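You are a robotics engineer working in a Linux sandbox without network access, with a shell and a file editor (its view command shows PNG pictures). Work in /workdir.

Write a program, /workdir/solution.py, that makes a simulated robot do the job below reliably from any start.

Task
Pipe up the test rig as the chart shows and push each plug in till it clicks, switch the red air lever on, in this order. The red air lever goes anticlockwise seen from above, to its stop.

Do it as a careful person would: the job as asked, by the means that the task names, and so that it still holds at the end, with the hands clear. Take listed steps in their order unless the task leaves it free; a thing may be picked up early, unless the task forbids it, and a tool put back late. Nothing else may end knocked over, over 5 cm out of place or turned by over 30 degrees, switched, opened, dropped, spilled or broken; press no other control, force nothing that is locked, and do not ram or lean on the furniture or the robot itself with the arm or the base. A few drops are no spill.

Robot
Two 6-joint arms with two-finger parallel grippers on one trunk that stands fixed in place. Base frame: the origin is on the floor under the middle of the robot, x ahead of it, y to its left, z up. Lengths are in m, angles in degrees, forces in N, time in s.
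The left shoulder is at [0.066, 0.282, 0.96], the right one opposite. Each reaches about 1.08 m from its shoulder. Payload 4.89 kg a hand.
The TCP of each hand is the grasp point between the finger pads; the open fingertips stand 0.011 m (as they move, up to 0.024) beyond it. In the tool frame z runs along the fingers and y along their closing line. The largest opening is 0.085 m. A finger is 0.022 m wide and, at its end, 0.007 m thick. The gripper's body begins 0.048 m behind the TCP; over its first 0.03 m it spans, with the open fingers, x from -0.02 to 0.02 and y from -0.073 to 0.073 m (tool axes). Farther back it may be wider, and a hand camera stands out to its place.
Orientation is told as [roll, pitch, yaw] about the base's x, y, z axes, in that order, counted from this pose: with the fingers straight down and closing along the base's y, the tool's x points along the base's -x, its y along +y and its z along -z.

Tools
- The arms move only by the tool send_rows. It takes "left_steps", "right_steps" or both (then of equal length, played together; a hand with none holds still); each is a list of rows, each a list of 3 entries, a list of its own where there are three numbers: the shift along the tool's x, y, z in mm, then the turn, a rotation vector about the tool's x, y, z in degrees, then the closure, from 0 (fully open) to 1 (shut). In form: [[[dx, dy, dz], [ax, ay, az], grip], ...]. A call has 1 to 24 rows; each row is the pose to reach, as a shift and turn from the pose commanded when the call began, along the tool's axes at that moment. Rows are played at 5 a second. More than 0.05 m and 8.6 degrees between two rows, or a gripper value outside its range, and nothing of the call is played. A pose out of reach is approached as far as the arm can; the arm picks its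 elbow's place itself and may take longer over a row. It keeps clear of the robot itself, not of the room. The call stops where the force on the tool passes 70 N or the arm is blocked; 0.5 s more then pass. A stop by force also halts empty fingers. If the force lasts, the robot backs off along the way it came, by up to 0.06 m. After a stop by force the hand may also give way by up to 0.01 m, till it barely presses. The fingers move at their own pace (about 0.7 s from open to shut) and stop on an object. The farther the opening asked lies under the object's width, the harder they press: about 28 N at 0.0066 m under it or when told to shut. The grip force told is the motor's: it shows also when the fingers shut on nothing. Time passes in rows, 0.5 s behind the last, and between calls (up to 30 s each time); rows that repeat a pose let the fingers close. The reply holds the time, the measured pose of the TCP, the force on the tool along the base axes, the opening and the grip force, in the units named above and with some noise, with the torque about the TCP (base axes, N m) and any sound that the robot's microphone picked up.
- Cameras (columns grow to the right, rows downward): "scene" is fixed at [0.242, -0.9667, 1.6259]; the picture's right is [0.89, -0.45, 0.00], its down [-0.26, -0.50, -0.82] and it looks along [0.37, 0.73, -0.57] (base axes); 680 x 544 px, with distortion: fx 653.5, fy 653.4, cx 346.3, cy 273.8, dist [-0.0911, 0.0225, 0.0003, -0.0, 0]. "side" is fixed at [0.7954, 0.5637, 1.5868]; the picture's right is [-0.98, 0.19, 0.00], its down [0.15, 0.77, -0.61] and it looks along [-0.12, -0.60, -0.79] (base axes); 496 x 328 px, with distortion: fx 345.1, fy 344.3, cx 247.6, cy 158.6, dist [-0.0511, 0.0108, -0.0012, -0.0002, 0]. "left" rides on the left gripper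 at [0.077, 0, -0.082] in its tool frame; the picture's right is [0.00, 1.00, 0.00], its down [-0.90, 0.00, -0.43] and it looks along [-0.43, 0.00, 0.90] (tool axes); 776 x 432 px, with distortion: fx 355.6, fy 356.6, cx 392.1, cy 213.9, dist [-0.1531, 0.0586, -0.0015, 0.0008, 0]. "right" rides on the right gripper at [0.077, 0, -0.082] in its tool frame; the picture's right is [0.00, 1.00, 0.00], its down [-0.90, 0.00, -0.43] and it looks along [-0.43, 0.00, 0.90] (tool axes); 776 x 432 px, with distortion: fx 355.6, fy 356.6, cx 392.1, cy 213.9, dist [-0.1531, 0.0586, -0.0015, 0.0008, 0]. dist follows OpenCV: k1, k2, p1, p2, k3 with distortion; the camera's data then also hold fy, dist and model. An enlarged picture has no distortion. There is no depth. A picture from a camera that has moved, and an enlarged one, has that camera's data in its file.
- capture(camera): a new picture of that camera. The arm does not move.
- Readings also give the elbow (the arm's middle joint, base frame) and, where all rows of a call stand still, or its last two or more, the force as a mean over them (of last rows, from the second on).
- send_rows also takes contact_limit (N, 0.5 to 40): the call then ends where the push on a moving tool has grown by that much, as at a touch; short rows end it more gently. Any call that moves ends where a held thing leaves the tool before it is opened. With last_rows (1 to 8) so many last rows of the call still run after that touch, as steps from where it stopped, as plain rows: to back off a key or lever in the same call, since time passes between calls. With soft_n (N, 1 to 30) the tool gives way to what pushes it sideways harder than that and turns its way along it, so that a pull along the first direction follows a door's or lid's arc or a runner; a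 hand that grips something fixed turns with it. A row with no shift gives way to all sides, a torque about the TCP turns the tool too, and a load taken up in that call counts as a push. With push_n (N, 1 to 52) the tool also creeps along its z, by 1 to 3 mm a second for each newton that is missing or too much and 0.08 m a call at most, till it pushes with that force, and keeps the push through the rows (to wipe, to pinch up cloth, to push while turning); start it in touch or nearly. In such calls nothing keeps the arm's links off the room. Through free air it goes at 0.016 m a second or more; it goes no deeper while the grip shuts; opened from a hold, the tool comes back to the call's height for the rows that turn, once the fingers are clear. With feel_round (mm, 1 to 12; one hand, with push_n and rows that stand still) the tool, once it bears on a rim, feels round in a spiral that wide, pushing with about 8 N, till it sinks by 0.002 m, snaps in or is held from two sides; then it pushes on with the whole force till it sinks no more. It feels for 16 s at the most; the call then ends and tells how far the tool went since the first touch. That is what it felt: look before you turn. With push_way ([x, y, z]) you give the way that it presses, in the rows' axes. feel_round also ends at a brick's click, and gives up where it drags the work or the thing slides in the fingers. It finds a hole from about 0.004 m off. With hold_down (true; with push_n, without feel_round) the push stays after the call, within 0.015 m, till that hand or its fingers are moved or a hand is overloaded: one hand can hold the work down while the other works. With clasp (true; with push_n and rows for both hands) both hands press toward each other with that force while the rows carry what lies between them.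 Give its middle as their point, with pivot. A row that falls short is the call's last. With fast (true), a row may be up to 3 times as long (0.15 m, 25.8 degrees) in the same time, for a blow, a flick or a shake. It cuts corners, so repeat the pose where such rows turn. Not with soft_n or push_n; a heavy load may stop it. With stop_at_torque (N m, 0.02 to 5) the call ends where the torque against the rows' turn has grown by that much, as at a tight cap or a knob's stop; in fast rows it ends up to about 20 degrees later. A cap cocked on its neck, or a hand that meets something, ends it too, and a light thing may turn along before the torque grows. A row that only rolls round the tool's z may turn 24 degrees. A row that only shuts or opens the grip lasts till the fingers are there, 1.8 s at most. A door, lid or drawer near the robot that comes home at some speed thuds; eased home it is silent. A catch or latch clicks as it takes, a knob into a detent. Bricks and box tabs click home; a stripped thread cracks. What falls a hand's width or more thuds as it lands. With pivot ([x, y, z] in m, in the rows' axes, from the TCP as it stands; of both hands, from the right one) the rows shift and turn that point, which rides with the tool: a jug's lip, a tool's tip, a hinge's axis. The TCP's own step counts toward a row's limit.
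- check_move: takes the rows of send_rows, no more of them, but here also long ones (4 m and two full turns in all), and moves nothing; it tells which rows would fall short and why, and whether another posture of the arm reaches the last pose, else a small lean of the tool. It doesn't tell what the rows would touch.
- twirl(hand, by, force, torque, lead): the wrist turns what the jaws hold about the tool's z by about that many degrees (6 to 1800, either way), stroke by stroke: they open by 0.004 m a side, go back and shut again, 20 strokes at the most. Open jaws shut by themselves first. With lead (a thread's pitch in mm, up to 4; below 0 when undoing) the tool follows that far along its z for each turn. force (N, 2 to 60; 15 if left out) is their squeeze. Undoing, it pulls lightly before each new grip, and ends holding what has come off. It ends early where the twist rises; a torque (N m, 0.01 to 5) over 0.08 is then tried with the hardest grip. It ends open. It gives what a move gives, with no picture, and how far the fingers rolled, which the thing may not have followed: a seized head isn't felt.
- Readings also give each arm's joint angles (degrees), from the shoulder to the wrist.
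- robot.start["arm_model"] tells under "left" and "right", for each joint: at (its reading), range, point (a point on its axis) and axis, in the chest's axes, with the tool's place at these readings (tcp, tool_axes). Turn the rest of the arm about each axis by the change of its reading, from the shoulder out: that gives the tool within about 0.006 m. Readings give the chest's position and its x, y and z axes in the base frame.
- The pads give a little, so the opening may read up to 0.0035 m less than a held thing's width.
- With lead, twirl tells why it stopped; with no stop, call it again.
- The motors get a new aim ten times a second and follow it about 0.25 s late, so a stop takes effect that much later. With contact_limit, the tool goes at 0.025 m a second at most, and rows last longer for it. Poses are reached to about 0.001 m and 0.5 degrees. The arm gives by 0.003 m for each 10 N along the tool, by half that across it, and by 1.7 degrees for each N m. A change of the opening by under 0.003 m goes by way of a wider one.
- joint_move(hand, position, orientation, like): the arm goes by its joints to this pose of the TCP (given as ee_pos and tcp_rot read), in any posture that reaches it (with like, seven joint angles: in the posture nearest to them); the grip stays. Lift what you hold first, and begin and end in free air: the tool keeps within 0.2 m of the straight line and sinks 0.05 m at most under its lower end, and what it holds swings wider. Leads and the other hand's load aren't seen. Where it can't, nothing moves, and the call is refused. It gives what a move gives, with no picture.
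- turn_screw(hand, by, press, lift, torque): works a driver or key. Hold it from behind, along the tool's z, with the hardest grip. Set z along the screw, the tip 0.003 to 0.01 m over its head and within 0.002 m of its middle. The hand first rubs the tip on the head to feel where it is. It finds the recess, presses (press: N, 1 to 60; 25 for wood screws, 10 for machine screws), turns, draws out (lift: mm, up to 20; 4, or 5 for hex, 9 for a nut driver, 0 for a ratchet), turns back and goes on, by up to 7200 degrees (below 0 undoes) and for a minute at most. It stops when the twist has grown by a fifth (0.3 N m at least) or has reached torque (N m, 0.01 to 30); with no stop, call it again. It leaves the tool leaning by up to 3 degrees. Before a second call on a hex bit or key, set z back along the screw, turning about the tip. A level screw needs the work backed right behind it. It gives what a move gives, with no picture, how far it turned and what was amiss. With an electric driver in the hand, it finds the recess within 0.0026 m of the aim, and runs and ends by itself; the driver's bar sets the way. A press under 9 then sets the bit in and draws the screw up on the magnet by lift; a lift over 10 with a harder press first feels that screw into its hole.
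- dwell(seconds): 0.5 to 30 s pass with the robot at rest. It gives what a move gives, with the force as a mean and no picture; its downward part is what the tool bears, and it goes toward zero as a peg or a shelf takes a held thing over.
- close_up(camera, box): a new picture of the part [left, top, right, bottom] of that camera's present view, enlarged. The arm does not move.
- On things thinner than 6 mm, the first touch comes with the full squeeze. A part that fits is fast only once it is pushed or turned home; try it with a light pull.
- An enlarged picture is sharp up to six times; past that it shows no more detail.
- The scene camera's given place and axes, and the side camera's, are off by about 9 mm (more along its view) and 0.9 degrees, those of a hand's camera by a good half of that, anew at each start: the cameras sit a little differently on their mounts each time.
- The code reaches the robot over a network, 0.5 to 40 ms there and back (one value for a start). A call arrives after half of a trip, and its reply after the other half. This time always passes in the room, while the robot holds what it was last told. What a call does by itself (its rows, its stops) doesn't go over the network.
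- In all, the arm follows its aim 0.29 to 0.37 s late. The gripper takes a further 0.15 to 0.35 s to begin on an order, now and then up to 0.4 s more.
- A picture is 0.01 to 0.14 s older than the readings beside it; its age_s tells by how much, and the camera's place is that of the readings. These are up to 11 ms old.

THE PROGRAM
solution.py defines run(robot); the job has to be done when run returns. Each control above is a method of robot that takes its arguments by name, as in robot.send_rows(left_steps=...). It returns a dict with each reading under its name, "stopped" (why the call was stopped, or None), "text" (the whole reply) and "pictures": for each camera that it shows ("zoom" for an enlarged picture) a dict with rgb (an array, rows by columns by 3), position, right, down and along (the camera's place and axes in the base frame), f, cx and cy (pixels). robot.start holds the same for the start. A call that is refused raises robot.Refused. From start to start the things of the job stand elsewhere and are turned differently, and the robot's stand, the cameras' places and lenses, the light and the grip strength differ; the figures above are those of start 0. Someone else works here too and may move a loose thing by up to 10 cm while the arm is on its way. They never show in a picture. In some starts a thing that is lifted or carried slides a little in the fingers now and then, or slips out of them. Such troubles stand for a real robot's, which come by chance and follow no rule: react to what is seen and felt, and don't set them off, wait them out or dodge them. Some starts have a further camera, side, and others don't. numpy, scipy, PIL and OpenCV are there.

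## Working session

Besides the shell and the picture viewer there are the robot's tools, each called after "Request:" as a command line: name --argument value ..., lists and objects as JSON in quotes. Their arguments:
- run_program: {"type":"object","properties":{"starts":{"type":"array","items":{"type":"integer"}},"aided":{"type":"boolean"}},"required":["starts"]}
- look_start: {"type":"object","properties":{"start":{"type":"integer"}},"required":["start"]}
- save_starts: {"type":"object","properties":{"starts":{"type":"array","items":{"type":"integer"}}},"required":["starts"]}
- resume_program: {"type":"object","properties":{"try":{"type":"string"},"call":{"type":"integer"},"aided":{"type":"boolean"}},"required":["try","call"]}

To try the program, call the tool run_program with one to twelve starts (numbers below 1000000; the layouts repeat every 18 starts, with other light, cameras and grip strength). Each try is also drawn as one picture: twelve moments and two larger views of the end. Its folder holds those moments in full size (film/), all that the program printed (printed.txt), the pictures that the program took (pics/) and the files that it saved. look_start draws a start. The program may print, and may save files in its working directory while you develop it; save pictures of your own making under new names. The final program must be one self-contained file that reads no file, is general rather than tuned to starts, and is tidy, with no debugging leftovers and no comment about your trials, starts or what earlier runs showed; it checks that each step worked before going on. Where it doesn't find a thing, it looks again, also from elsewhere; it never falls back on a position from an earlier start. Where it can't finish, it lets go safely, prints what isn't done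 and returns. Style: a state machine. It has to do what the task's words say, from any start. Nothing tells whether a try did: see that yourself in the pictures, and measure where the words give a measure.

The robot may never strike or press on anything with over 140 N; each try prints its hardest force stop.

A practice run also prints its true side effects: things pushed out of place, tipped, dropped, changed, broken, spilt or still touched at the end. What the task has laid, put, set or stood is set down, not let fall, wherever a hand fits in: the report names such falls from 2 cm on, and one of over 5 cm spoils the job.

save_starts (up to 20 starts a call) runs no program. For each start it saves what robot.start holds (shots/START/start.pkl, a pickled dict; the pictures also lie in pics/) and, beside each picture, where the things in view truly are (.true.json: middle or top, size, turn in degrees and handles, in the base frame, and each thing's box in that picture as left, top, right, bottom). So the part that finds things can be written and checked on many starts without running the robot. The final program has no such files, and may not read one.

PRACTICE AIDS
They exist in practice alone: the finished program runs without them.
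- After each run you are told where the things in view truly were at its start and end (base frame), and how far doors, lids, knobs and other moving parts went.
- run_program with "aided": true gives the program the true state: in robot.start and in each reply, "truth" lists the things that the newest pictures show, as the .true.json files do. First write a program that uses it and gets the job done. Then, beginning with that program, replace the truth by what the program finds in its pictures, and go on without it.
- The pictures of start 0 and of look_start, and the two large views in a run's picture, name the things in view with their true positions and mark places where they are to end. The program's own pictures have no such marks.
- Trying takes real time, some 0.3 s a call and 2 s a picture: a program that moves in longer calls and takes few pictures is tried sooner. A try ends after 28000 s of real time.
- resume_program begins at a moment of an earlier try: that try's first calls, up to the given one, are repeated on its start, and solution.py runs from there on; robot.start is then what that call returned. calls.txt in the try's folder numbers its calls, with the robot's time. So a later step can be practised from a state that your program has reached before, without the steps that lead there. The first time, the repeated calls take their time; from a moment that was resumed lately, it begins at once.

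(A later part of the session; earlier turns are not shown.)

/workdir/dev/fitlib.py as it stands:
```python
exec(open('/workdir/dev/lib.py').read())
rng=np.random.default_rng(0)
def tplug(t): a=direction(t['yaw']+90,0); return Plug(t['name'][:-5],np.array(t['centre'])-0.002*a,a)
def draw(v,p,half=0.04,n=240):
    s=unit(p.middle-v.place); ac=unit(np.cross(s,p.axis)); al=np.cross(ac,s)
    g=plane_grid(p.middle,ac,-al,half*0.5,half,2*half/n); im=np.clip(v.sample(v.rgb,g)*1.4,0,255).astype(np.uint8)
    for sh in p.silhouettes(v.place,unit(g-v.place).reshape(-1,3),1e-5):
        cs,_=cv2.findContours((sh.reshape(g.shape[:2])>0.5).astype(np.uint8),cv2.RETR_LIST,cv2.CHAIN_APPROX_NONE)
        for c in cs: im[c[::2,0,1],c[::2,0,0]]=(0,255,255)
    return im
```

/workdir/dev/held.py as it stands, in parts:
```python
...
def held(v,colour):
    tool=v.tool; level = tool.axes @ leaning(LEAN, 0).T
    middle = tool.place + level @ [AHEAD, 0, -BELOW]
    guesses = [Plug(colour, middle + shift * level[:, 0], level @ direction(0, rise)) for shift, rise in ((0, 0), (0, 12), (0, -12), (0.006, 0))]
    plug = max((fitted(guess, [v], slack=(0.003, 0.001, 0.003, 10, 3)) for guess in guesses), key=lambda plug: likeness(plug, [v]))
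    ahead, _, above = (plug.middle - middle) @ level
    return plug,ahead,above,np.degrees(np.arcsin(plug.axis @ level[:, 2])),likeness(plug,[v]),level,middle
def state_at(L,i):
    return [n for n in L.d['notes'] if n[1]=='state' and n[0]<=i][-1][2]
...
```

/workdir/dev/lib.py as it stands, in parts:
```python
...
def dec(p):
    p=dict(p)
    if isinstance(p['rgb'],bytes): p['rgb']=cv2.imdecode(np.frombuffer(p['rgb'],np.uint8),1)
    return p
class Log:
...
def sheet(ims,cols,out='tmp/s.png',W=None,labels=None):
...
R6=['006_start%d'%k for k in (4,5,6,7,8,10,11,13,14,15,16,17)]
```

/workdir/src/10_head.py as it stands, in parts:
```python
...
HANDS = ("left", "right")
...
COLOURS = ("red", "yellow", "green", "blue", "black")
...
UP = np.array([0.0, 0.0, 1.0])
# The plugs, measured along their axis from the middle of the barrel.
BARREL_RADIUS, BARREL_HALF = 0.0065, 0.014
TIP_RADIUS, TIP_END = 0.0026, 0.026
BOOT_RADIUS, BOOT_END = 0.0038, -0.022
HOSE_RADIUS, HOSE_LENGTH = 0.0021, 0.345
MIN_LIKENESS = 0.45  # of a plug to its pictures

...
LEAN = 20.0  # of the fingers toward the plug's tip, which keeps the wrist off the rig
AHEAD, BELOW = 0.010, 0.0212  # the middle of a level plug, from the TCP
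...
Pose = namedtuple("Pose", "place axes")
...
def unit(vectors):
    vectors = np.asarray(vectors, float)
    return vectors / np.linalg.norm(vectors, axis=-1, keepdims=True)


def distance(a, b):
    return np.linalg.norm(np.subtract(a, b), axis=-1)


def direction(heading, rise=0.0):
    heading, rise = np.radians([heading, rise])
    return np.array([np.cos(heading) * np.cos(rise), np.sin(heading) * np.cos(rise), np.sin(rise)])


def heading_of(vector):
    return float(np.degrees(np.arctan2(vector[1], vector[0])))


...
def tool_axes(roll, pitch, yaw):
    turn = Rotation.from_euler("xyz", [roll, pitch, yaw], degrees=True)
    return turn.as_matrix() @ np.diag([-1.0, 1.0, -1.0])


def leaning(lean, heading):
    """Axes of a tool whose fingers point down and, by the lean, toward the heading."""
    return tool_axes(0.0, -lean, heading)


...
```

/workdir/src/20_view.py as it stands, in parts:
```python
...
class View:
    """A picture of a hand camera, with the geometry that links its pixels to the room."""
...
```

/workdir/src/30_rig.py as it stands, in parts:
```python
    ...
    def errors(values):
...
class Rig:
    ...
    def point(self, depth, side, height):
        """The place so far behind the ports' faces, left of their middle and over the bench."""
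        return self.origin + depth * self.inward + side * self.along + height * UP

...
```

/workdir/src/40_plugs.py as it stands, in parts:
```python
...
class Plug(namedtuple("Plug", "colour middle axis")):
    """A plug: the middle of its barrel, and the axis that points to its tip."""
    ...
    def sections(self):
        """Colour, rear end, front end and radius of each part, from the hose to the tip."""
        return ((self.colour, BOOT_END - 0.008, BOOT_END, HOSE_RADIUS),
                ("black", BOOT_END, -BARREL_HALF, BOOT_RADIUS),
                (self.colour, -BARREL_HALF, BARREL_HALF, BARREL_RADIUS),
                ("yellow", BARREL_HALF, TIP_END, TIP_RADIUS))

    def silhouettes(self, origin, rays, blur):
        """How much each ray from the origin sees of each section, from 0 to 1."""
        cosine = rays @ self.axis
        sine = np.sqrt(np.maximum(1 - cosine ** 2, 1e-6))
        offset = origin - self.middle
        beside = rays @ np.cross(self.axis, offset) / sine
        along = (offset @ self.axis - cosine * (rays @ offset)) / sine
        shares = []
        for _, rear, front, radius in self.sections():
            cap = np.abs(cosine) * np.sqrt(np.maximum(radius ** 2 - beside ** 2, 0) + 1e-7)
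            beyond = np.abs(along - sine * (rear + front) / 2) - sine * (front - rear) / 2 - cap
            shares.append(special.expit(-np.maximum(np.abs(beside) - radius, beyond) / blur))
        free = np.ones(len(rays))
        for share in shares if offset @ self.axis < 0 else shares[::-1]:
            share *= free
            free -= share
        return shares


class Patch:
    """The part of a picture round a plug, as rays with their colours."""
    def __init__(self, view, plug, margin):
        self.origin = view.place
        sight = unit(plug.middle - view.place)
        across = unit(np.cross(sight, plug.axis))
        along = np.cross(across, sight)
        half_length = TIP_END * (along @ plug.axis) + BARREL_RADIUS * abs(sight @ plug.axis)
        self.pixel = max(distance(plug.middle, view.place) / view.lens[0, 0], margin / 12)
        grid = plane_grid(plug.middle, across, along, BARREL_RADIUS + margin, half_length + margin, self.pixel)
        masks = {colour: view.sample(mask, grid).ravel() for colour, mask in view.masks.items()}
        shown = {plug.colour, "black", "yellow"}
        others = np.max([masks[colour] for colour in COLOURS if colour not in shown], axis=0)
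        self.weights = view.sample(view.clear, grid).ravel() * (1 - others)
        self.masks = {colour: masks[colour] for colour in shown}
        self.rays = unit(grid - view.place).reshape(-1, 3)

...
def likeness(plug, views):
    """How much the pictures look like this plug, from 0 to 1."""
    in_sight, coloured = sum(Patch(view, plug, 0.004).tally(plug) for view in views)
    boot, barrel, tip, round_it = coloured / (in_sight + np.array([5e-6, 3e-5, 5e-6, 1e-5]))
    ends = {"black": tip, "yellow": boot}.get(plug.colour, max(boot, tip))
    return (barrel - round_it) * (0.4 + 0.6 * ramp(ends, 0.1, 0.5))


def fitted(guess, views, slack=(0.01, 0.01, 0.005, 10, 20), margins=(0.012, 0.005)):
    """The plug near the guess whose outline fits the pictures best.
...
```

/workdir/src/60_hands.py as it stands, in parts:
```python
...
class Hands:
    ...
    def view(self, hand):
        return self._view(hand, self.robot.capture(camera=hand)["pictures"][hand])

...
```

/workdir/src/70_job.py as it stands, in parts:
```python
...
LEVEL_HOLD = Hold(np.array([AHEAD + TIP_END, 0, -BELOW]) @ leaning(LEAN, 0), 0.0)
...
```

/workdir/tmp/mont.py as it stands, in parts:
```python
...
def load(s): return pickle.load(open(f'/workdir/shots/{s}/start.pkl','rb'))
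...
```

View /workdir/tmp/s.png

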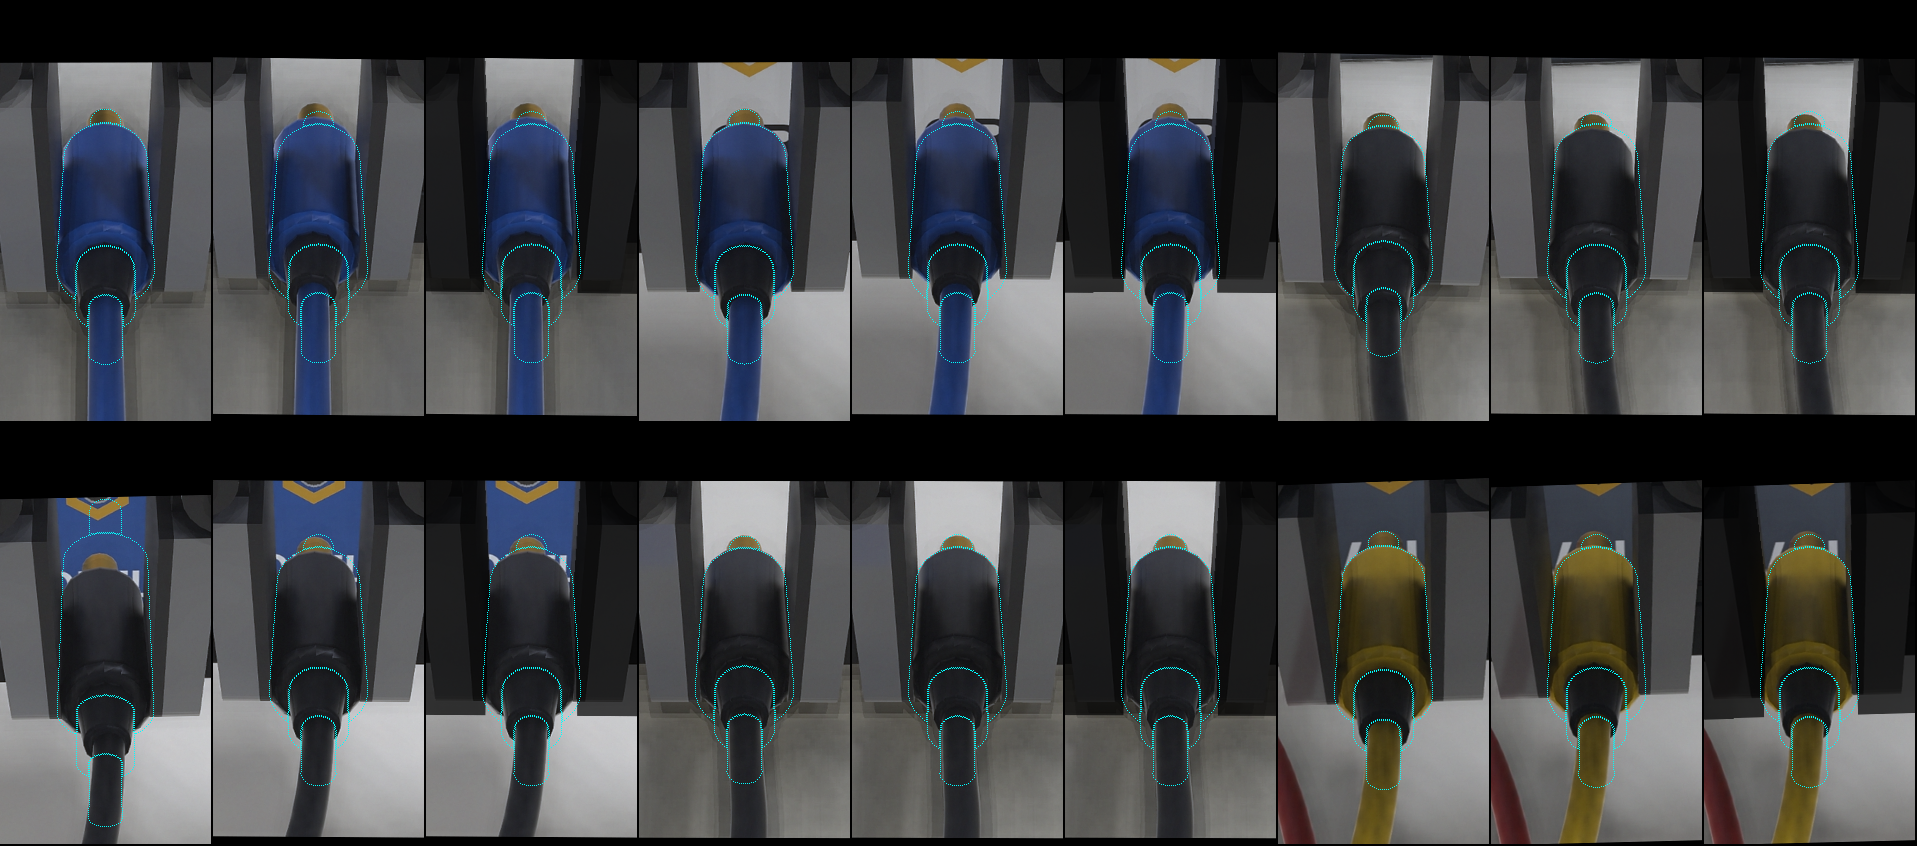

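```bash
cd /workdir; cat > dev/calls.py <<'E'
exec(open('/workdir/dev/lib.py').read())
run=sys.argv[1]; a,b=int(sys.argv[2]),int(sys.argv[3]); L=Log(run)
notes={}
for n in L.d['notes']: notes.setdefault(n[0],[]).append(n)
hand='right'
for i,(tag,kw,rep) in enumerate(L.log):
    for n in notes.get(i,[]):
        if n[1]=='state':
            hand=n[2][1]
            if a<=i<=b: print('--',n[2][:3], n[2][3] and (n[2][3][0],np.round(n[2][3][1],4),round(heading_of(n[2][3][2]))))
        elif a<=i<=b and n[1]=='setback': print('-- SETBACK',n[2])
    if not a<=i<=b: continue
    if hand+'_ee_pos' not in rep or 'send_rows' not in tag: print(i,tag); continue
    hs=[h for h in HANDS if h+'_steps' in kw]; h=hs[0] if len(hs)==1 else hand
    opt={k:v for k,v in kw.items() if 'steps' not in k and k!='push_way'}
    extra={k:v for k,v in rep.items() if not k.startswith(('left','right','chest')) and k not in('t','text','pictures','truth','stopped')}
    print(i,tag[:6],h[0],len(kw[h+'_steps']),opt,'t%.0f'%rep['t'],rep[h+'_ee_pos'],rep[h+'_tcp_rot'],'F',rep.get(h+'_mean force',rep[h+'_contact_force']),'w',rep[h+'_gripper_width'],(rep['stopped'] or '')[:150],extra or '')
E
python dev/calls.py 007_start0 38 58; python dev/calls.py 007_start0 77 88;  python dev/calls.py 007_start10 391 404
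```

```text
-- ['GRASP', 'right', 1] ('blue', array([ 0.7991, -0.1503,  0.7463]), 12)
38 GRASP: r 11 {} t50 [0.7561, -0.1584, 0.8613] [0.4, -19.9, 12.0] F [0.04, 0.27, 0.04] w 0.0208  
39 GRASP: r 2 {} t51 [0.7661, -0.1578, 0.8333] [-0.1, -20.1, 12.0] F [-0.3, 0.2, -0.8] w 0.0208  
40 GRASP:capture
41 GRASP: r 6 {'contact_limit': 5} t54 [0.7852, -0.1527, 0.7815] [-0.1, -20.1, 12.0] F [-1.1, -0.1, -0.1] w 0.0208  
42 GRASP: r 6 {'contact_limit': 5} t56 [0.7888, -0.1532, 0.7666] [-0.1, -20.1, 12.0] F [-0.7, 0.7, -0.2] w 0.0208  
43 GRASP: r 1 {} t57 [0.7889, -0.1533, 0.7667] [0.2, -19.7, 11.9] F [0.07, 0.16, 0.11] w 0.0128  
44 GRASP:close_up
-- ['CARRY', 'right', 1] ('blue', array([ 0.7991, -0.1503,  0.7463]), 12)
45 CARRY: r 15 {'contact_limit': 5} t66 [0.7673, -0.269, 0.8157] [-0.2, -20.2, -0.3] F [0.1, 0.3, -0.4] w 0.0128  
-- ['INSERT', 'right', 1] ('blue', array([ 0.7991, -0.1503,  0.7463]), 12)
46 INSERT:close_up
47 INSERT r 8 {'contact_limit': 6} t70 [0.8201, -0.2716, 0.8032] [0.0, -18.6, -0.3] F [0.3, -0.2, 0.8] w 0.0128  
48 INSERT r 4 {'contact_limit': 6} t71 [0.8272, -0.2708, 0.8048] [0.1, -18.6, 0.2] F [0.2, 0.6, 0.3] w 0.0128  
49 INSERT r 3 {'contact_limit': 6} t72 [0.8303, -0.2701, 0.8036] [0.0, -18.6, -0.3] F [0.1, 0.3, -0.4] w 0.0128  
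50 INSERT r 5 {'contact_limit': 6} t74 [0.8384, -0.2716, 0.8034] [0.1, -18.3, -0.3] F [-3.2, -0.4, -1.3] w 0.0128  
51 INSERT r 8 {'contact_limit': 30} t76 [0.8436, -0.2711, 0.7993] [0.0, -16.8, -0.3] F [-26.6, -0.5, -3.8] w 0.0128  
52 INSERT r 4 {} t78 [0.8425, -0.2705, 0.802] [0.0, -18.1, -0.4] F [-5.4, -0.3, -1.1] w 0.0128  
53 INSERT r 9 {} t80 [0.8195, -0.2715, 0.8026] [0.0, -18.6, -0.3] F [-0.8, -0.2, 0.0] w 0.0128  
54 INSERT r 7 {} t82 [0.7635, -0.2699, 0.817] [0.0, -18.6, -0.3] F [-1.0, 0.1, 0.2] w 0.0128  
55 INSERT:close_up
-- SETBACK the plug does not sit well in the fingers
-- ['LET_GO', 'right', 1] ('blue', array([ 0.7991, -0.1503,  0.7463]), 12)
56 LET_GO r 1 {'contact_limit': 6} t84 [0.7635, -0.2699, 0.8171] [0.0, -18.6, -0.3] F [-0.07, 0.33, -0.2] w 0.0128  
57 LET_GO r 13 {'contact_limit': 4} t87 [0.7634, -0.2698, 0.7692] [0.0, -18.6, -0.3] F [-0.5, -0.4, 0.7] w 0.0128  
58 LET_GO r 1 {} t89 [0.7633, -0.2699, 0.769] [0.0, -18.5, 0.2] F [-0.06, 0.0, 0.1] w 0.0209  
-- ['CARRY', 'right', 1] ('blue', array([ 0.7714, -0.2697,  0.7466]), -10)
77 CARRY: r 9 {'contact_limit': 7} t120 [0.7692, -0.2713, 0.8153] [0.1, -20.0, -0.5] F [1.5, -0.2, -0.4] w 0.0129  
-- ['INSERT', 'right', 1] ('blue', array([ 0.7714, -0.2697,  0.7466]), -10)
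78 INSERT:close_up
79 INSERT r 8 {'contact_limit': 6} t125 [0.8197, -0.2711, 0.8053] [0.3, -19.5, -0.1] F [-0.6, 0.2, 0.7] w 0.0129  
80 INSERT r 4 {'contact_limit': 6} t126 [0.8265, -0.2714, 0.8041] [-0.2, -19.2, 0.0] F [0.4, 0.0, -0.2] w 0.0129  
81 INSERT r 3 {'contact_limit': 6} t127 [0.8309, -0.2701, 0.8053] [-0.2, -19.2, -0.5] F [0.1, 0.1, 0.0] w 0.0129  
82 INSERT r 5 {'contact_limit': 6} t129 [0.8399, -0.2703, 0.8038] [-0.2, -19.0, 0.0] F [-1.6, -2.2, -1.9] w 0.0129  
83 INSERT r 7 {'contact_limit': 30} t131 [0.8484, -0.2704, 0.8041] [-0.2, -18.5, 0.0] F [-12.2, -1.8, -0.4] w 0.0129  
84 INSERT r 3 {'contact_limit': 30} t132 [0.85, -0.2703, 0.8039] [-0.2, -18.2, -0.1] F [-15.7, -1.4, -1.2] w 0.0129  {'heard': 'snap'}
85 INSERT r 3 {} t134 [0.8497, -0.2705, 0.8037] [0.0, -18.9, -0.1] F [-1.5, 0.5, -4.1] w 0.0129  
86 INSERT r 1 {} t135 [0.8497, -0.2706, 0.8047] [0.0, -18.9, -0.1] F [-0.31, 0.03, -0.67] w 0.0206  
87 INSERT r 5 {} t137 [0.8205, -0.2715, 0.889] [0.0, -19.0, -0.1] F [-0.2, -0.4, -0.1] w 0.0206  
-- ['CHOOSE', 'right', 1] ('blue', array([ 0.7714, -0.2697,  0.7466]), -10)
88 CHOOSE r 10 {} t139 [0.7038, -0.2705, 1.0504] [0.1, -0.2, -0.1] F [-0.19, 0.02, 0.1] w 0.0853  
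-- ['CARRY', 'left', 6] ('yellow', array([0.8265, 0.2226, 0.7463]), -27)
391 CARRY: l 23 {'contact_limit': 5} t665 [0.7703, -0.0039, 0.8156] [0.0, -19.8, 0.0] F [1.1, 0.3, 0.6] w 0.0131  
-- ['INSERT', 'left', 6] ('yellow', array([0.8265, 0.2226, 0.7463]), -27)
392 INSERT:close_up
393 INSERT l 8 {'contact_limit': 6} t669 [0.8195, -0.003, 0.8053] [-0.2, -19.0, -0.4] F [0.3, 0.2, -0.3] w 0.0131  
394 INSERT l 4 {'contact_limit': 6} t671 [0.8288, -0.0059, 0.8071] [0.0, -18.6, 0.0] F [-0.5, 0.0, -0.5] w 0.0131  
395 INSERT l 3 {'contact_limit': 6} t672 [0.831, -0.0033, 0.805] [0.0, -18.6, 0.0] F [0.3, -0.4, -0.5] w 0.0131  
396 INSERT l 5 {'contact_limit': 6} t673 [0.84, -0.0045, 0.8066] [0.3, -19.2, -0.4] F [-0.4, 0.6, -0.6] w 0.0131  
397 INSERT l 7 {'contact_limit': 30} t675 [0.8447, -0.0046, 0.8024] [0.5, -17.6, -0.8] F [-22.3, -0.4, -1.9] w 0.0131  
398 INSERT l 3 {'contact_limit': 30} t677 [0.8477, -0.0046, 0.8026] [0.4, -17.6, -0.9] F [-23.8, 0.5, -3.1] w 0.0131  
399 INSERT l 4 {} t678 [0.8469, -0.0037, 0.8035] [0.3, -18.7, -0.7] F [-5.3, -1.0, -1.6] w 0.0131  
400 INSERT l 10 {} t681 [0.8204, -0.0039, 0.8048] [0.3, -19.2, -0.6] F [-0.5, -0.8, 0.0] w 0.0131  
401 INSERT l 7 {} t683 [0.7654, -0.0036, 0.8193] [0.0, -18.6, 0.0] F [1.1, -0.8, 0.2] w 0.0131  
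402 INSERT:close_up
-- SETBACK the plug does not sit well in the fingers
-- ['LET_GO', 'left', 6] ('yellow', array([0.8265, 0.2226, 0.7463]), -27)
403 LET_GO l 1 {'contact_limit': 6} t684 [0.7654, -0.0036, 0.8192] [0.0, -18.6, 0.0] F [0.08, 0.14, -0.42] w 0.0131  
404 LET_GO l 13 {'contact_limit': 4} t688 [0.7653, -0.0043, 0.7702] [0.0, -18.6, 0.0] F [0.5, -0.4, 0.6] w 0.0131 stopped in row 13 (left hand): the force on the tool changed by as much as was asked; the commanded pose now lies on the row's line, as far along as t {'stopped in row 13 (left hand)': "the force on the tool changed by as much as was asked; the commanded pose now lies on the row's line, as far along as the tool got"}
```

```bash
cd /workdir; cat > tmp/t4.py <<'E'
exec(open('/workdir/dev/lib.py').read())
np.set_printoptions(linewidth=200,suppress=True)
S=[]
for run in ['007_start0','007_start4','007_start10']:
    L=Log(run)
    for it in L.items:
        if it['zoom'] and it['tag']=='INSERT' and L.log[it['i']+1][0].startswith('INSERT'):
            h=it['hand']; i=it['i']; r=it['read']; c=Pose(np.array(r[h+'_ee_pos']),tool_axes(*r[h+'_tcp_rot'])); ns=[];J=[]
            for k in range(1,5):
                tag,kw,rep=L.log[i+k]
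                if h+'_steps' not in kw or rep['stopped']: break
                row=kw[h+'_steps'][-1]; c=Pose(c.place+c.axes@row[0]/1000,c.axes@Rotation.from_rotvec(row[1],degrees=True).as_matrix())
                m=Pose(np.array(rep[h+'_ee_pos']),tool_axes(*rep[h+'_tcp_rot'])); t=LEVEL_HOLD.tip
                ns.append(1000*(m.place+m.axes@t-c.place-c.axes@t))
            if len(ns)==4: S.append(ns)
S=np.array(S); print(S.shape); print((S[:14]-S[:14].mean(1,keepdims=True)).transpose(0,2,1).reshape(-1,12).round(1))
for a,b in((0,1),(1,2),(2,3),(0,2),(1,3),(0,3)): print(a,b,(S[:,b]-S[:,a]).mean(0).round(2),(S[:,b]-S[:,a]).std(0).round(2))
E
python tmp/t4.py
```

```text
(30, 4, 3)
[[-0.1  0.6  0.4 -0.9 -0.1  0.   0.5 -0.4 -0.6  0.5  0.3 -0.2]
 [ 0.4 -0.  -0.1 -0.3  0.3 -0.4 -0.1  0.2  0.5 -0.2  0.4 -0.7]
 [ 0.9  0.3 -0.  -1.1 -0.3  0.2  0.1  0.1 -0.1 -0.2  0.1  0.2]
 [-0.2  0.5  0.2 -0.5 -0.9  0.2  0.7 -0.   0.3  0.2 -0.5  0.1]
 [-0.4 -0.3  0.4  0.3  0.1 -0.4  0.6 -0.3  0.1 -0.2  0.5 -0.4]
 [-0.   0.6  0.1 -0.7  0.8 -0.5  0.  -0.3 -0.   0.5  0.2 -0.6]
 [ 0.1 -0.4  0.1  0.2 -0.2 -0.1 -0.   0.4  0.5  0.2  0.1 -0.9]
 [ 0.7  0.4 -0.1 -1.  -0.2  0.1 -0.   0.1  0.4  0.7  0.1 -1.2]
 [ 0.3 -0.6 -0.1  0.4 -0.4 -0.4  0.5  0.3  0.  -0.2  0.8 -0.7]
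 [ 0.3  0.2 -0.1 -0.4 -0.4 -0.5  0.3  0.6  0.9 -0.1  0.3 -1. ]
 [ 0.1  0.2 -0.2 -0.2  0.8 -0.6 -0.3  0.   0.8  0.5 -0.  -1.2]
 [ 0.4  0.5 -0.2 -0.7  0.6 -0.4 -0.4  0.2 -0.5 -0.   0.2  0.3]
 [ 0.5 -0.8  0.3 -0.1 -0.2 -0.2  0.2  0.2  0.7  0.4  0.3 -1.5]
 [-0.   0.   0.4 -0.4  0.2  0.2  0.3 -0.7  0.2  0.  -0.  -0.2]]
0 1 [-0.07 -0.11 -0.04] [0.53 0.89 0.62]
1 2 [-0.03  0.19 -0.  ] [0.58 0.49 0.46]
2 3 [-0.55 -0.03 -0.42] [0.66 0.52 0.9 ]
0 2 [-0.1   0.08 -0.04] [0.6  0.81 0.53]
1 3 [-0.58  0.16 -0.43] [0.73 0.58 0.88]
0 3 [-0.65  0.05 -0.46] [0.7  0.94 0.96]
```

```bash
cd /workdir; cat > tmp/t5.py <<'E'
__name__='x'
exec(open('/workdir/dev/held.py').read())
D=[]
for run in ['007_start0','007_start4','007_start10']:
    L=Log(run)
    for it in L.items:
        if it['zoom'] and it['tag'] in('GRASP','INSERT'):
            st=state_at(L,it['i']); v=L.view(it); tool=v.tool; level = tool.axes @ leaning(LEAN, 0).T; mid = tool.place + level @ [AHEAD, 0, -BELOW]
            t=min([t for t in it['truth'] if t['name']==st[3][0]+' plug'],key=lambda t:distance(t['centre'],mid))
            D.append((run,it['i'],it['tag'],st,it['pic'],it['hand'],it['read'],L.mounts[it['hand']],L.white[it['hand']],t))
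pickle.dump(D,open('tmp/held.pkl','wb')); print(D[0][-1],D[2][-1])
L=Log('007_start0'); ims=[]
for it in L.items:
    if it['i'] in (44,301,388,55):
        v=L.view(it); ims.append(v.rgb[::-1,::-1][40:400,270:510]*1.6)
sheet(ims,4,W=480)
E
python tmp/t5.py
```

```text
{'name': 'blue plug', 'centre': [0.802, -0.15, 0.747], 'size': [0.013, 0.013, 0.048], 'yaw': -78.0, 'tilt': 90, 'foot_top_z': [0.74, 0.753]} {'name': 'blue plug', 'centre': [0.772, -0.27, 0.797], 'size': [0.013, 0.013, 0.048], 'yaw': -89.0, 'tilt': 101, 'foot_top_z': [0.786, 0.809]}
```

View /workdir/tmp/s.png

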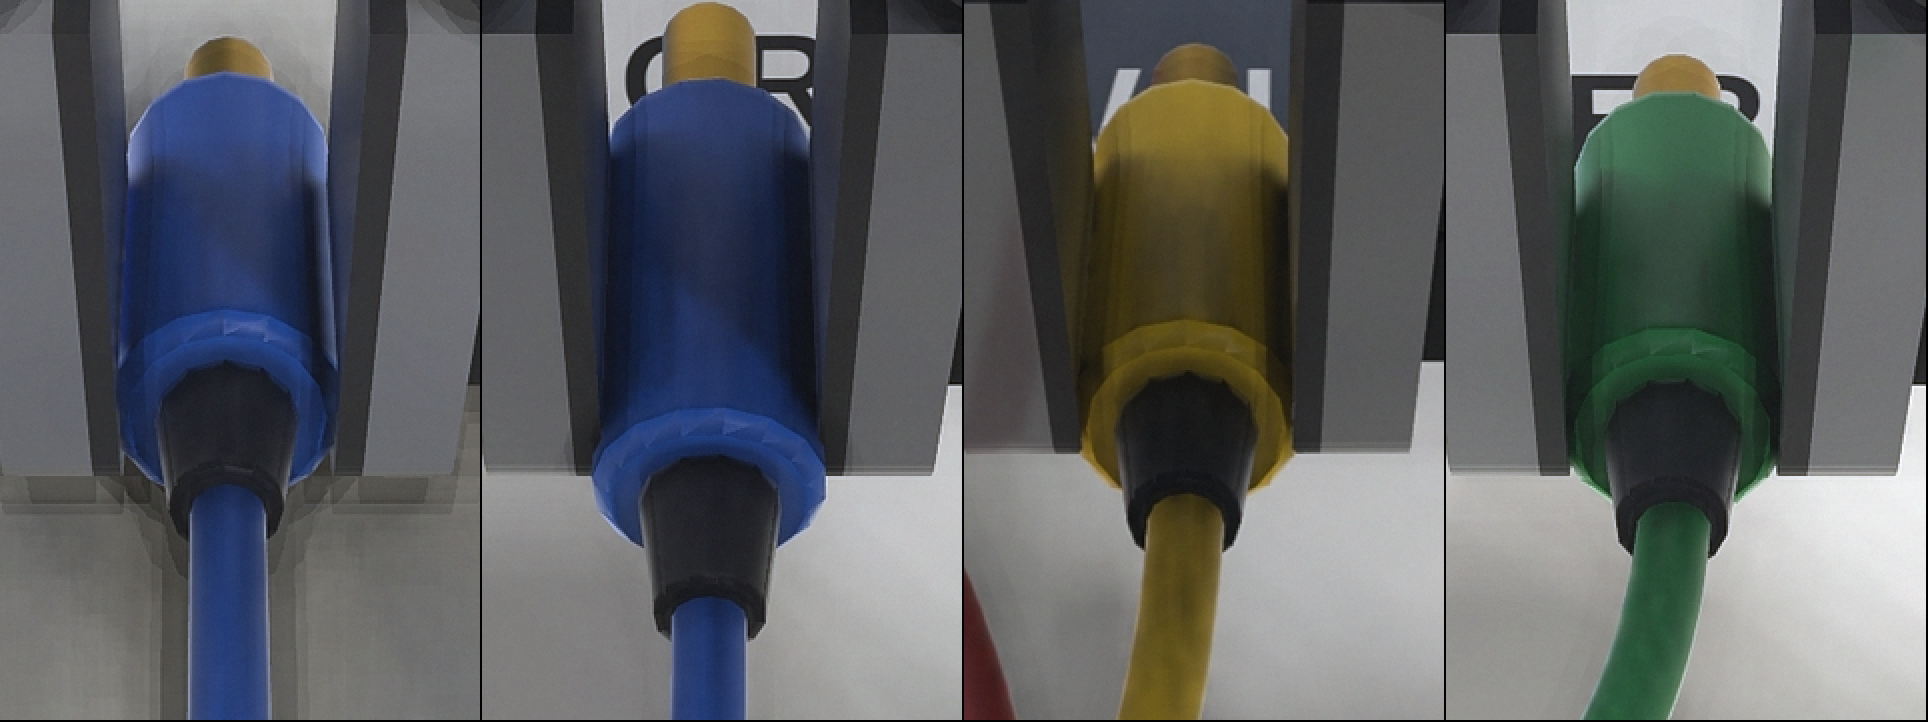

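```bash
cd /workdir; cat > dev/heldlib.py <<'E'
exec(open('/workdir/dev/fitlib.py').read())
np.set_printoptions(linewidth=200,suppress=True)
D=[]
for run,i,tag,st,pic,h,r,mount,white,t in pickle.load(open('tmp/held.pkl','rb')):
    v=View(dec(pic),h,Pose(np.array(r[h+'_ee_pos']),tool_axes(*r[h+'_tcp_rot'])),r[h+'_gripper_width'],mount,white)
    a=direction(t['yaw']+90,t['tilt']-90); T=Plug(st[3][0],np.array(t['centre'])-0.002*a,a)
    m=v.masks; v.masks={k:x.astype(np.float32) for k,x in m.items()}; rgb=v.rgb; v.rgb=v.rgb.astype(np.uint8)
    D.append((run,i,tag,st,v,T))
E
cat > tmp/t6.py <<'E'
exec(open('/workdir/dev/heldlib.py').read())
P=np.array([2.1,3.0,4.0,-22,-14,6.5,14,3.0,26])/1000
def sections(self):
    h,b0,b1,be,br,R,bf,tr,te=P
    return ((self.colour,be-0.008,be,h,h),("black",be,br,b0,b1),(self.colour,br,bf,R,R),("yellow",bf,te,tr,tr))
def silhouettes(self, origin, rays, blur):
    cosine = rays @ self.axis
    sine = np.sqrt(np.maximum(1 - cosine ** 2, 1e-6))
    offset = origin - self.middle
    beside = rays @ np.cross(self.axis, offset) / sine
    along = (offset @ self.axis - cosine * (rays @ offset)) / sine
    shares = []
    for _, rear, front, *radii in self.sections():
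        radius=np.interp(along/sine,(rear,front),radii)
        cap = np.abs(cosine) * np.sqrt(np.maximum(radius ** 2 - beside ** 2, 0) + 1e-7)
        beyond = np.abs(along - sine * (rear + front) / 2) - sine * (front - rear) / 2 - cap
        shares.append(special.expit(-np.maximum(np.abs(beside) - radius, beyond) / blur))
    free = np.ones(len(rays))
    for share in shares if offset @ self.axis < 0 else shares[::-1]:
        share *= free
        free -= share
    return shares
Plug.sections=sections; Plug.silhouettes=silhouettes
def ev(show=False):
    E=[]
    for run,i,tag,st,v,T in D:
        level=v.tool.axes@leaning(LEAN,0).T; mid=v.tool.place+level@[AHEAD,0,-BELOW]
        p=fitted(Plug(T.colour,mid,level@direction(0,T.rise*(abs(T.rise)>5))),[v],slack=(0.003,0.001,0.003,10,3))
        E.append([*((p.middle-T.middle)@level*1000),p.rise-T.rise,(p.point(TIP_END)-T.point(TIP_END))[2]*1000])
    E=np.array(E); C=np.array([d[5].colour for d in D])
    for c in COLOURS: print('  ',c,np.median(E[C==c],0).round(1),E[C==c].std(0).round(1))
    return E
if __name__=='__main__':
  for q in ([2.1,3.0,4.0,-22,-14,6.5,14,3.0,26],[2.0,3.0,4.0,-22,-14,6.3,14,3.0,26],[2.0,2.9,3.9,-22,-13.7,6.2,13.7,2.8,25.5]):
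    P=np.array(q)/1000; print(q); ev()
E
time python tmp/t6.py
```

```text
[2.1, 3.0, 4.0, -22, -14, 6.5, 14, 3.0, 26]
   red [ 0.7  0.4 -0.1 -0.2 -0. ] [1.3 0.5 0.7 0.5 0.7]
   yellow [ 0.3  0.9 -0.2 -0.3 -0.4] [1.5 0.4 1.  0.5 0.9]
   green [ 0.1  0.5 -0.8 -0.8 -1.1] [1.3 0.5 1.1 0.4 1. ]
   blue [-0.6  0.2  0.1 -0.7 -0.2] [1.2 0.3 0.7 0.3 0.7]
   black [-0.7 -0.1 -0.1 -2.  -0.7] [1.3 0.2 1.  2.  1.1]
[2.0, 3.0, 4.0, -22, -14, 6.3, 14, 3.0, 26]
   red [0.5 0.4 0.3 0.1 0.2] [1.5 0.4 0.8 0.4 0.7]
   yellow [ 0.1  0.8 -0.  -0.3 -0.1] [1.4 0.4 0.9 0.5 0.9]
   green [ 0.1  0.5 -0.2 -0.6 -0.6] [1.3 0.4 1.  0.4 0.9]
   blue [-0.6  0.3  0.2 -0.6 -0.1] [1.2 0.3 0.7 0.3 0.7]
   black [-0.6 -0.1  0.1 -1.9 -0.5] [1.1 0.2 0.9 1.9 1.1]
[2.0, 2.9, 3.9, -22, -13.7, 6.2, 13.7, 2.8, 25.5]
   red [0.5 0.3 0.4 0.6 0.7] [1.3 0.4 0.7 0.4 0.7]
   yellow [-0.2  0.8  0.2  0.5  0.5] [1.4 0.4 0.9 0.5 0.9]
   green [ 0.   0.5 -0.3 -0.  -0.2] [1.3 0.4 1.  0.4 0.9]
   blue [-0.8  0.2  0.4  0.1  0.4] [1.1 0.3 0.7 0.4 0.6]
   black [-0.8 -0.   0.1 -0.6  0.1] [1.1 0.2 0.8 1.7 0.9]
real	1m12.905s
user	1m28.966s
sys	0m1.183s
```

```bash
cd /workdir; cat > dev/ed.py <<'E'
def sub(f,a,b):
    f='/workdir/src/'+[x for x in __import__('os').listdir('/workdir/src') if x.startswith(str(f))][0]
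    s=open(f).read(); assert s.count(a)==1,(f,s.count(a),a); open(f,'w').write(s.replace(a,b))
def between(f,a,b,new):
    f='/workdir/src/'+[x for x in __import__('os').listdir('/workdir/src') if x.startswith(str(f))][0]
    s=open(f).read(); assert s.count(a)==1,(f,s.count(a),a); i=s.index(a); j=s.index(b,i) if b else len(s); open(f,'w').write(s[:i]+new+s[j:])
E
python - <<'E'
exec(open('/workdir/dev/ed.py').read())
sub(10,'TIP_RADIUS, TIP_END = 0.0026, 0.026','TIP_RADIUS, TIP_END = 0.0028, 0.026')
sub(10,'BOOT_RADIUS, BOOT_END = 0.0038, -0.022','BOOT_RADIUS, BOOT_END = 0.0039, -0.022')
sub(10,'HOSE_RADIUS, HOSE_LENGTH = 0.0021, 0.345','HOSE_RADIUS, HOSE_LENGTH = 0.002, 0.345')
sub(10,'BARREL_RADIUS, BARREL_HALF = 0.0065, 0.014','BARREL_RADIUS, BARREL_HALF = 0.0064, 0.014')
between(40,'        """Colour, rear end, front end and radius of each part','    def silhouettes','''        """Colour, rear and front end, and rear and front radius of each part, from the hose to the tip."""
        return ((self.colour, BOOT_END - 0.008, BOOT_END, HOSE_RADIUS, HOSE_RADIUS),
                ("black", BOOT_END, -BARREL_HALF, 0.75 * BOOT_RADIUS, BOOT_RADIUS),
                (self.colour, -BARREL_HALF, BARREL_HALF, BARREL_RADIUS, BARREL_RADIUS),
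                ("yellow", BARREL_HALF, TIP_END, TIP_RADIUS, TIP_RADIUS))

''')
sub(40,'''        for _, rear, front, radius in self.sections():
''','''        for _, rear, front, *radii in self.sections():
            radius = np.interp(along / sine, (rear, front), radii)
''')
sub(40,'''.ravel() * (1 - others)''','''.ravel() * (1 - COVER * others)''')
sub(10,'MIN_LIKENESS','COVER = 0.5\nMIN_LIKENESS')
E
cat > tmp/t7.py <<'E'
exec(open('/workdir/dev/heldlib.py').read())
def ev(slack):
    E=[]
    for run,i,tag,st,v,T in D:
        level=v.tool.axes@leaning(LEAN,0).T; mid=v.tool.place+level@[AHEAD,0,-BELOW]
        gs=[Plug(T.colour, mid + shift * level[:, 0], level @ direction(0, rise)) for shift, rise in ((0, 0), (0, 12), (0, -12), (0.006, 0))]
        p=max((fitted(g,[v],slack=slack) for g in gs),key=lambda p:likeness(p,[v]))
        E.append([*((p.middle-T.middle)@level*1000),p.rise-T.rise,(p.point(TIP_END)-T.point(TIP_END))[2]*1000,likeness(p,[v])])
    E=np.array(E); print(COVER,slack,np.median(E,0).round(1),E.std(0).round(2),np.abs(E).max(0).round(1),E[:,5].min().round(2))
    for k in np.argsort(-np.abs(E[:,4]))[:3]: print('    ',D[k][:3],D[k][5].colour,round(D[k][5].rise),E[k].round(1))
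COVER=float(sys.argv[1])
for s in (0.003,0.0015): ev((s,0.001,s,10,3))
E
export OMP_NUM_THREADS=1 OPENBLAS_NUM_THREADS=1; (python tmp/t7.py 0.5 > tmp/a.txt & python tmp/t7.py 0 > tmp/b.txt; wait); cat tmp/a.txt tmp/b.txt
```

```text
0.5 (0.003, 0.001, 0.003, 10, 3) [ 4.2  0.4 -2.5  0.9 -2.   0.7] [1.59 0.46 0.99 1.22 0.91 0.07] [7.5 1.4 5.2 5.8 4.5 0.8] 0.45
     ('007_start4', 395, 'INSERT') green 3 [ 6.6  0.1 -4.4  1.9 -4.5  0.8]
     ('007_start10', 525, 'INSERT') green 9 [ 7.5  1.2 -5.2  2.4 -4.2  0.8]
     ('007_start10', 179, 'INSERT') black 23 [ 2.3 -0.1 -1.4 -5.8 -3.8  0.8]
0.5 (0.0015, 0.001, 0.0015, 10, 3) [ 3.6  0.4 -1.9  0.8 -1.5  0.7] [2.17 0.46 1.29 1.84 0.98 0.07] [6.8 1.4 4.2 5.5 4.3 0.8] 0.45
     ('007_start4', 395, 'INSERT') green 3 [ 6.3  0.1 -3.9  1.4 -4.3  0.8]
     ('007_start10', 525, 'INSERT') green 9 [ 6.5  1.2 -4.2  0.8 -3.9  0.8]
     ('007_start10', 179, 'INSERT') black 23 [ 2.9 -0.1 -1.6 -5.1 -3.7  0.8]
0.0 (0.003, 0.001, 0.003, 10, 3) [ 4.2  0.4 -2.5  0.9 -2.   0.7] [1.53 0.46 0.91 1.2  0.89 0.07] [7.2 1.4 5.  6.3 4.5 0.8] 0.45
     ('007_start4', 395, 'INSERT') green 3 [ 6.6  0.1 -4.4  1.9 -4.5  0.8]
     ('007_start10', 525, 'INSERT') green 9 [ 7.2  1.2 -5.   2.4 -4.   0.8]
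     ('007_start10', 142, 'INSERT') black 1 [ 6.1  0.1 -3.9 -0.3 -4.   0.8]
0.0 (0.0015, 0.001, 0.0015, 10, 3) [ 3.7  0.4 -1.9  0.9 -1.5  0.7] [2.09 0.46 1.23 1.92 0.98 0.07] [6.9 1.4 4.2 7.2 4.4 0.8] 0.45
     ('007_start10', 179, 'INSERT') black 23 [ 3.4 -0.1 -1.5 -7.2 -4.4  0.8]
     ('007_start4', 395, 'INSERT') green 3 [ 6.5  0.1 -4.   1.6 -4.3  0.8]
     ('007_start10', 525, 'INSERT') green 9 [ 6.4  1.2 -4.2  0.9 -3.8  0.8]
```

```bash
cd /workdir; export OMP_NUM_THREADS=1 OPENBLAS_NUM_THREADS=1; cat > tmp/t8.py <<'E'
exec(open('/workdir/dev/heldlib.py').read())
COVER=0.5
for k in (0,1,5,9,14,20,25):
    run,i,tag,st,v,T=D[k]; s=unit(T.middle-v.place); out=[]
    for r in (-0.006,-0.003,0,0.003,0.006):
        p=fitted(Plug(T.colour,T.middle+r*s,T.axis),[v],slack=(0.003,0.001,0.003,10,3))
        out.append('%+.1f (%.0f, %.2f)'%((p.middle-T.middle)@s*1000,(Patch(v,T,0.005).errors(p)**2).sum(),likeness(p,[v])))
    print(T.colour,out)
E
cat > tmp/t9.py <<'E'
exec(open('/workdir/dev/fitlib.py').read())
np.set_printoptions(linewidth=200,suppress=True)
A=[]
for run in R6:
    L=Log(run); its=[it for it in L.items if it['tag'] in('closed','front')]
    for a,b in zip(its,its[1:]):
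        if (a['tag'],b['tag'])!=('closed','front'): continue
        q=[]
        for it in (a,b):
            h=it['hand']; r=it['read']; ax=tool_axes(*r[h+'_tcp_rot'])@leaning(20,0).T; tcp=np.array(r[h+'_ee_pos'])
            t=min([t for t in it['truth'] if 'plug' in t['name']],key=lambda t:distance(t['centre'],tcp-0.02*UP))
            q.append([*((np.array(t['centre'])-tcp)@ax*1000),t['tilt']-90])
        d=np.subtract(q[1],q[0]); A.append(d)
        if np.abs(d[:3]).max()>1.9 or abs(d[3])>3: print(run,b['i'],d.round(1))
print(len(A),np.median(np.abs(A),0))
E
python tmp/t8.py > tmp/a.txt & python tmp/t9.py > tmp/b.txt; wait; cat tmp/a.txt tmp/b.txt
```

```text
blue ['-5.2 (30, 0.73)', '-2.2 (27, 0.74)', '+0.7 (25, 0.75)', '+3.5 (24, 0.75)', '+6.2 (24, 0.76)']
blue ['-5.4 (49, 0.69)', '-2.5 (46, 0.70)', '+0.5 (44, 0.71)', '+3.2 (42, 0.72)', '+6.6 (41, 0.72)']
blue ['-4.7 (46, 0.74)', '-2.1 (43, 0.75)', '+0.1 (40, 0.77)', '+3.1 (39, 0.78)', '+5.6 (37, 0.79)']
black ['-5.4 (45, 0.53)', '-2.5 (43, 0.56)', '+0.3 (41, 0.58)', '+3.2 (40, 0.57)', '+6.4 (39, 0.56)']
red ['-5.1 (69, 0.62)', '-2.1 (66, 0.64)', '+0.1 (64, 0.65)', '+2.8 (63, 0.66)', '+5.4 (63, 0.66)']
yellow ['-5.5 (41, 0.76)', '-3.0 (39, 0.77)', '-0.3 (38, 0.78)', '+2.4 (39, 0.79)', '+5.4 (39, 0.79)']
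green ['-4.9 (61, 0.66)', '-2.8 (60, 0.67)', '+0.4 (56, 0.68)', '+3.7 (53, 0.69)', '+6.4 (52, 0.70)']
006_start4 145 [ 13.6  -2.4 -36.7   2. ]
006_start4 181 [ 57.7 -15.  -12.6   0. ]
006_start6 208 [-38.2 -53.1 -47.2   0. ]
006_start15 124 [-40.8  60.9 -47.9   0. ]
006_start17 166 [-44.3 -20.9 -38.7   1. ]
125 [0.31689407 0.30460515 0.54484748 0.        ]
```

```bash
cd /workdir; export OMP_NUM_THREADS=1 OPENBLAS_NUM_THREADS=1; cat > tmp/t10.py <<'E'
exec(open('/workdir/dev/heldlib.py').read())
COVER=float(sys.argv[1])
E=[];K=[]
for run,i,tag,st,v,T in D:
    tool=v.tool; level=tool.axes@leaning(LEAN,0).T
    if tag=='GRASP':
        P=Plug(*st[3]); a,_,b=(P.middle-tool.place)@level; loc=np.array([a,0,b]); r0=np.degrees(np.arcsin(P.axis@level[:,2]))*(abs(P.rise)>3); first=True
    mid=tool.place+level@loc
    gs=[Plug(T.colour,mid,level@direction(0,r0+r)) for r in (0,12,-12)]
    fs=[fitted(g,[v],slack=(0.002,0.001,0.002,10,3)) for g in gs]
    pa=Patch(v,gs[0],0.008); p=min(fs,key=lambda p:(pa.errors(p)**2).sum())
    d=(p.middle-mid)@level*1000
    if tag=='GRASP': d0=d
    E.append([*((gs[0].middle-T.middle)@level*1000)[[0,2]],(gs[0].point(TIP_END)-T.point(TIP_END))[2]*1000,*((p.middle-T.middle)@level*1000)[[0,2]],(p.point(TIP_END)-T.point(TIP_END))[2]*1000,p.rise-T.rise,d[0],d[2],likeness(p,[v]),T.rise])
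    K.append((run[4:],i,tag,T.colour))
E=np.array(E); calm=np.abs(E[:,-1])<3
print('prior a,z,tipz | fit a,z,tipz,rise | d a,z | like | true rise')
print(calm.sum(),E[calm].mean(0).round(2),E[calm].std(0).round(2),np.abs(E[calm]).max(0).round(1),sep='\n')
for k in range(len(E)):
    if not calm[k] or abs(E[k,5])>1.6 or abs(E[k,2])>1.6 or np.hypot(*E[k,7:9])>1.5: print(K[k],E[k].round(1))
E
python tmp/t10.py 0.5 > tmp/a.txt & python tmp/t10.py 1 > tmp/b.txt; wait; cat tmp/a.txt; head -5 tmp/b.txt
```

```text
prior a,z,tipz | fit a,z,tipz,rise | d a,z | like | true rise
78
[-0.36 -0.06 -0.05 -0.04 -0.06 -0.23 -0.39  0.32  0.    0.71 -0.03]
[0.77 0.72 0.75 0.78 0.59 0.62 1.   0.27 0.43 0.07 0.53]
[3.9 1.8 1.9 3.3 1.3 1.7 3.5 1.  1.2 0.8 2. ]
('start0', 55, 'INSERT', 'blue') [ 3.7 -0.2 -5.9  3.  -1.7 -2.  -0.4 -0.7 -1.5  0.8 11. ]
('start0', 134, 'GRASP', 'black') [-0.2 -1.6 -1.6  0.4 -0.6 -1.7 -2.5  0.6  1.   0.7  0. ]
('start0', 223, 'INSERT', 'red') [ 3.7 -1.2 -6.1  3.1 -1.8 -1.7  0.4 -0.6 -0.6  0.7  9. ]
('start4', 202, 'GRASP', 'red') [-0.2  1.1  0.3 -0.1  0.7  0.5 -0.6  0.1 -0.3  0.8  6. ]
('start4', 204, 'INSERT', 'red') [-0.7  0.7 -0.5 -0.6  0.3  0.  -0.6  0.1 -0.4  0.7  3. ]
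('start4', 263, 'INSERT', 'yellow') [ 1.1  0.5 -3.   1.1  0.1 -0.  -0.3  0.  -0.4  0.7  8. ]
('start4', 284, 'GRASP', 'yellow') [ 0.   1.7  1.7  0.1  1.3  1.2 -0.2  0.  -0.4  0.8  0. ]
('start4', 295, 'INSERT', 'yellow') [ 2.4  0.1 -4.   1.9 -0.8 -0.6  0.7 -0.5 -0.9  0.8  6. ]
('start4', 386, 'INSERT', 'green') [ 1.8  0.4 -3.1  1.5 -0.6 -0.9 -0.7 -0.4 -1.   0.7  7. ]
('start4', 395, 'INSERT', 'green') [ 3.  -0.  -6.   2.3 -1.6 -2.  -0.  -0.6 -1.6  0.8  3. ]
('start4', 427, 'INSERT', 'green') [ 3.1  0.8 -1.9  2.2 -1.8 -1.7  0.1 -0.9 -2.5  0.7  5. ]
('start10', 140, 'GRASP', 'black') [-0.5 -1.8 -1.9 -0.5 -1.2 -0.5  1.7  0.   0.6  0.7  0. ]
('start10', 142, 'INSERT', 'black') [-0.2 -1.3 -1.7  0.8 -0.1 -1.4 -2.9  0.9  1.2  0.7  1. ]
('start10', 179, 'INSERT', 'black') [  4.4  -2.7 -11.8   3.9  -2.7  -4.2  -3.9  -0.5   0.1   0.8  23. ]
('start10', 221, 'GRASP', 'black') [-2.8 -1.2 -1.3 -2.4 -0.6  0.7  3.3  0.4  0.6  0.5  4. ]
('start10', 223, 'INSERT', 'black') [-2.5 -1.7 -1.7 -2.2 -1.   0.4  3.1  0.3  0.6  0.5  0. ]
('start10', 321, 'GRASP', 'red') [-0.7 -0.5 -1.   0.3 -0.7 -1.1 -0.9  1.  -0.3  0.8  5. ]
('start10', 402, 'INSERT', 'yellow') [ 6.1 -0.1 -4.5  5.  -1.8 -1.5  1.  -1.2 -1.7  0.8  8. ]
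('start10', 435, 'INSERT', 'yellow') [  5.6  -1.8 -10.5   4.2  -3.6  -3.7  -0.1  -1.4  -1.8   0.8  18. ]
('start10', 525, 'INSERT', 'green') [ 2.9  0.3 -4.   2.1 -1.5 -1.8 -0.8 -0.8 -1.8  0.8  9. ]
('start10', 557, 'INSERT', 'green') [ 1.8  0.2 -3.4  1.1 -1.5 -1.9 -0.8 -0.6 -1.7  0.7  7. ]
prior a,z,tipz | fit a,z,tipz,rise | d a,z | like | true rise
78
[-0.36 -0.06 -0.05 -0.04 -0.08 -0.19 -0.25  0.32 -0.02  0.71 -0.03]
[0.77 0.72 0.75 0.8  0.62 0.74 1.58 0.26 0.43 0.07 0.53]
[3.9 1.8 1.9 3.3 1.3 3.  9.2 1.  1.5 0.8 2. ]
```

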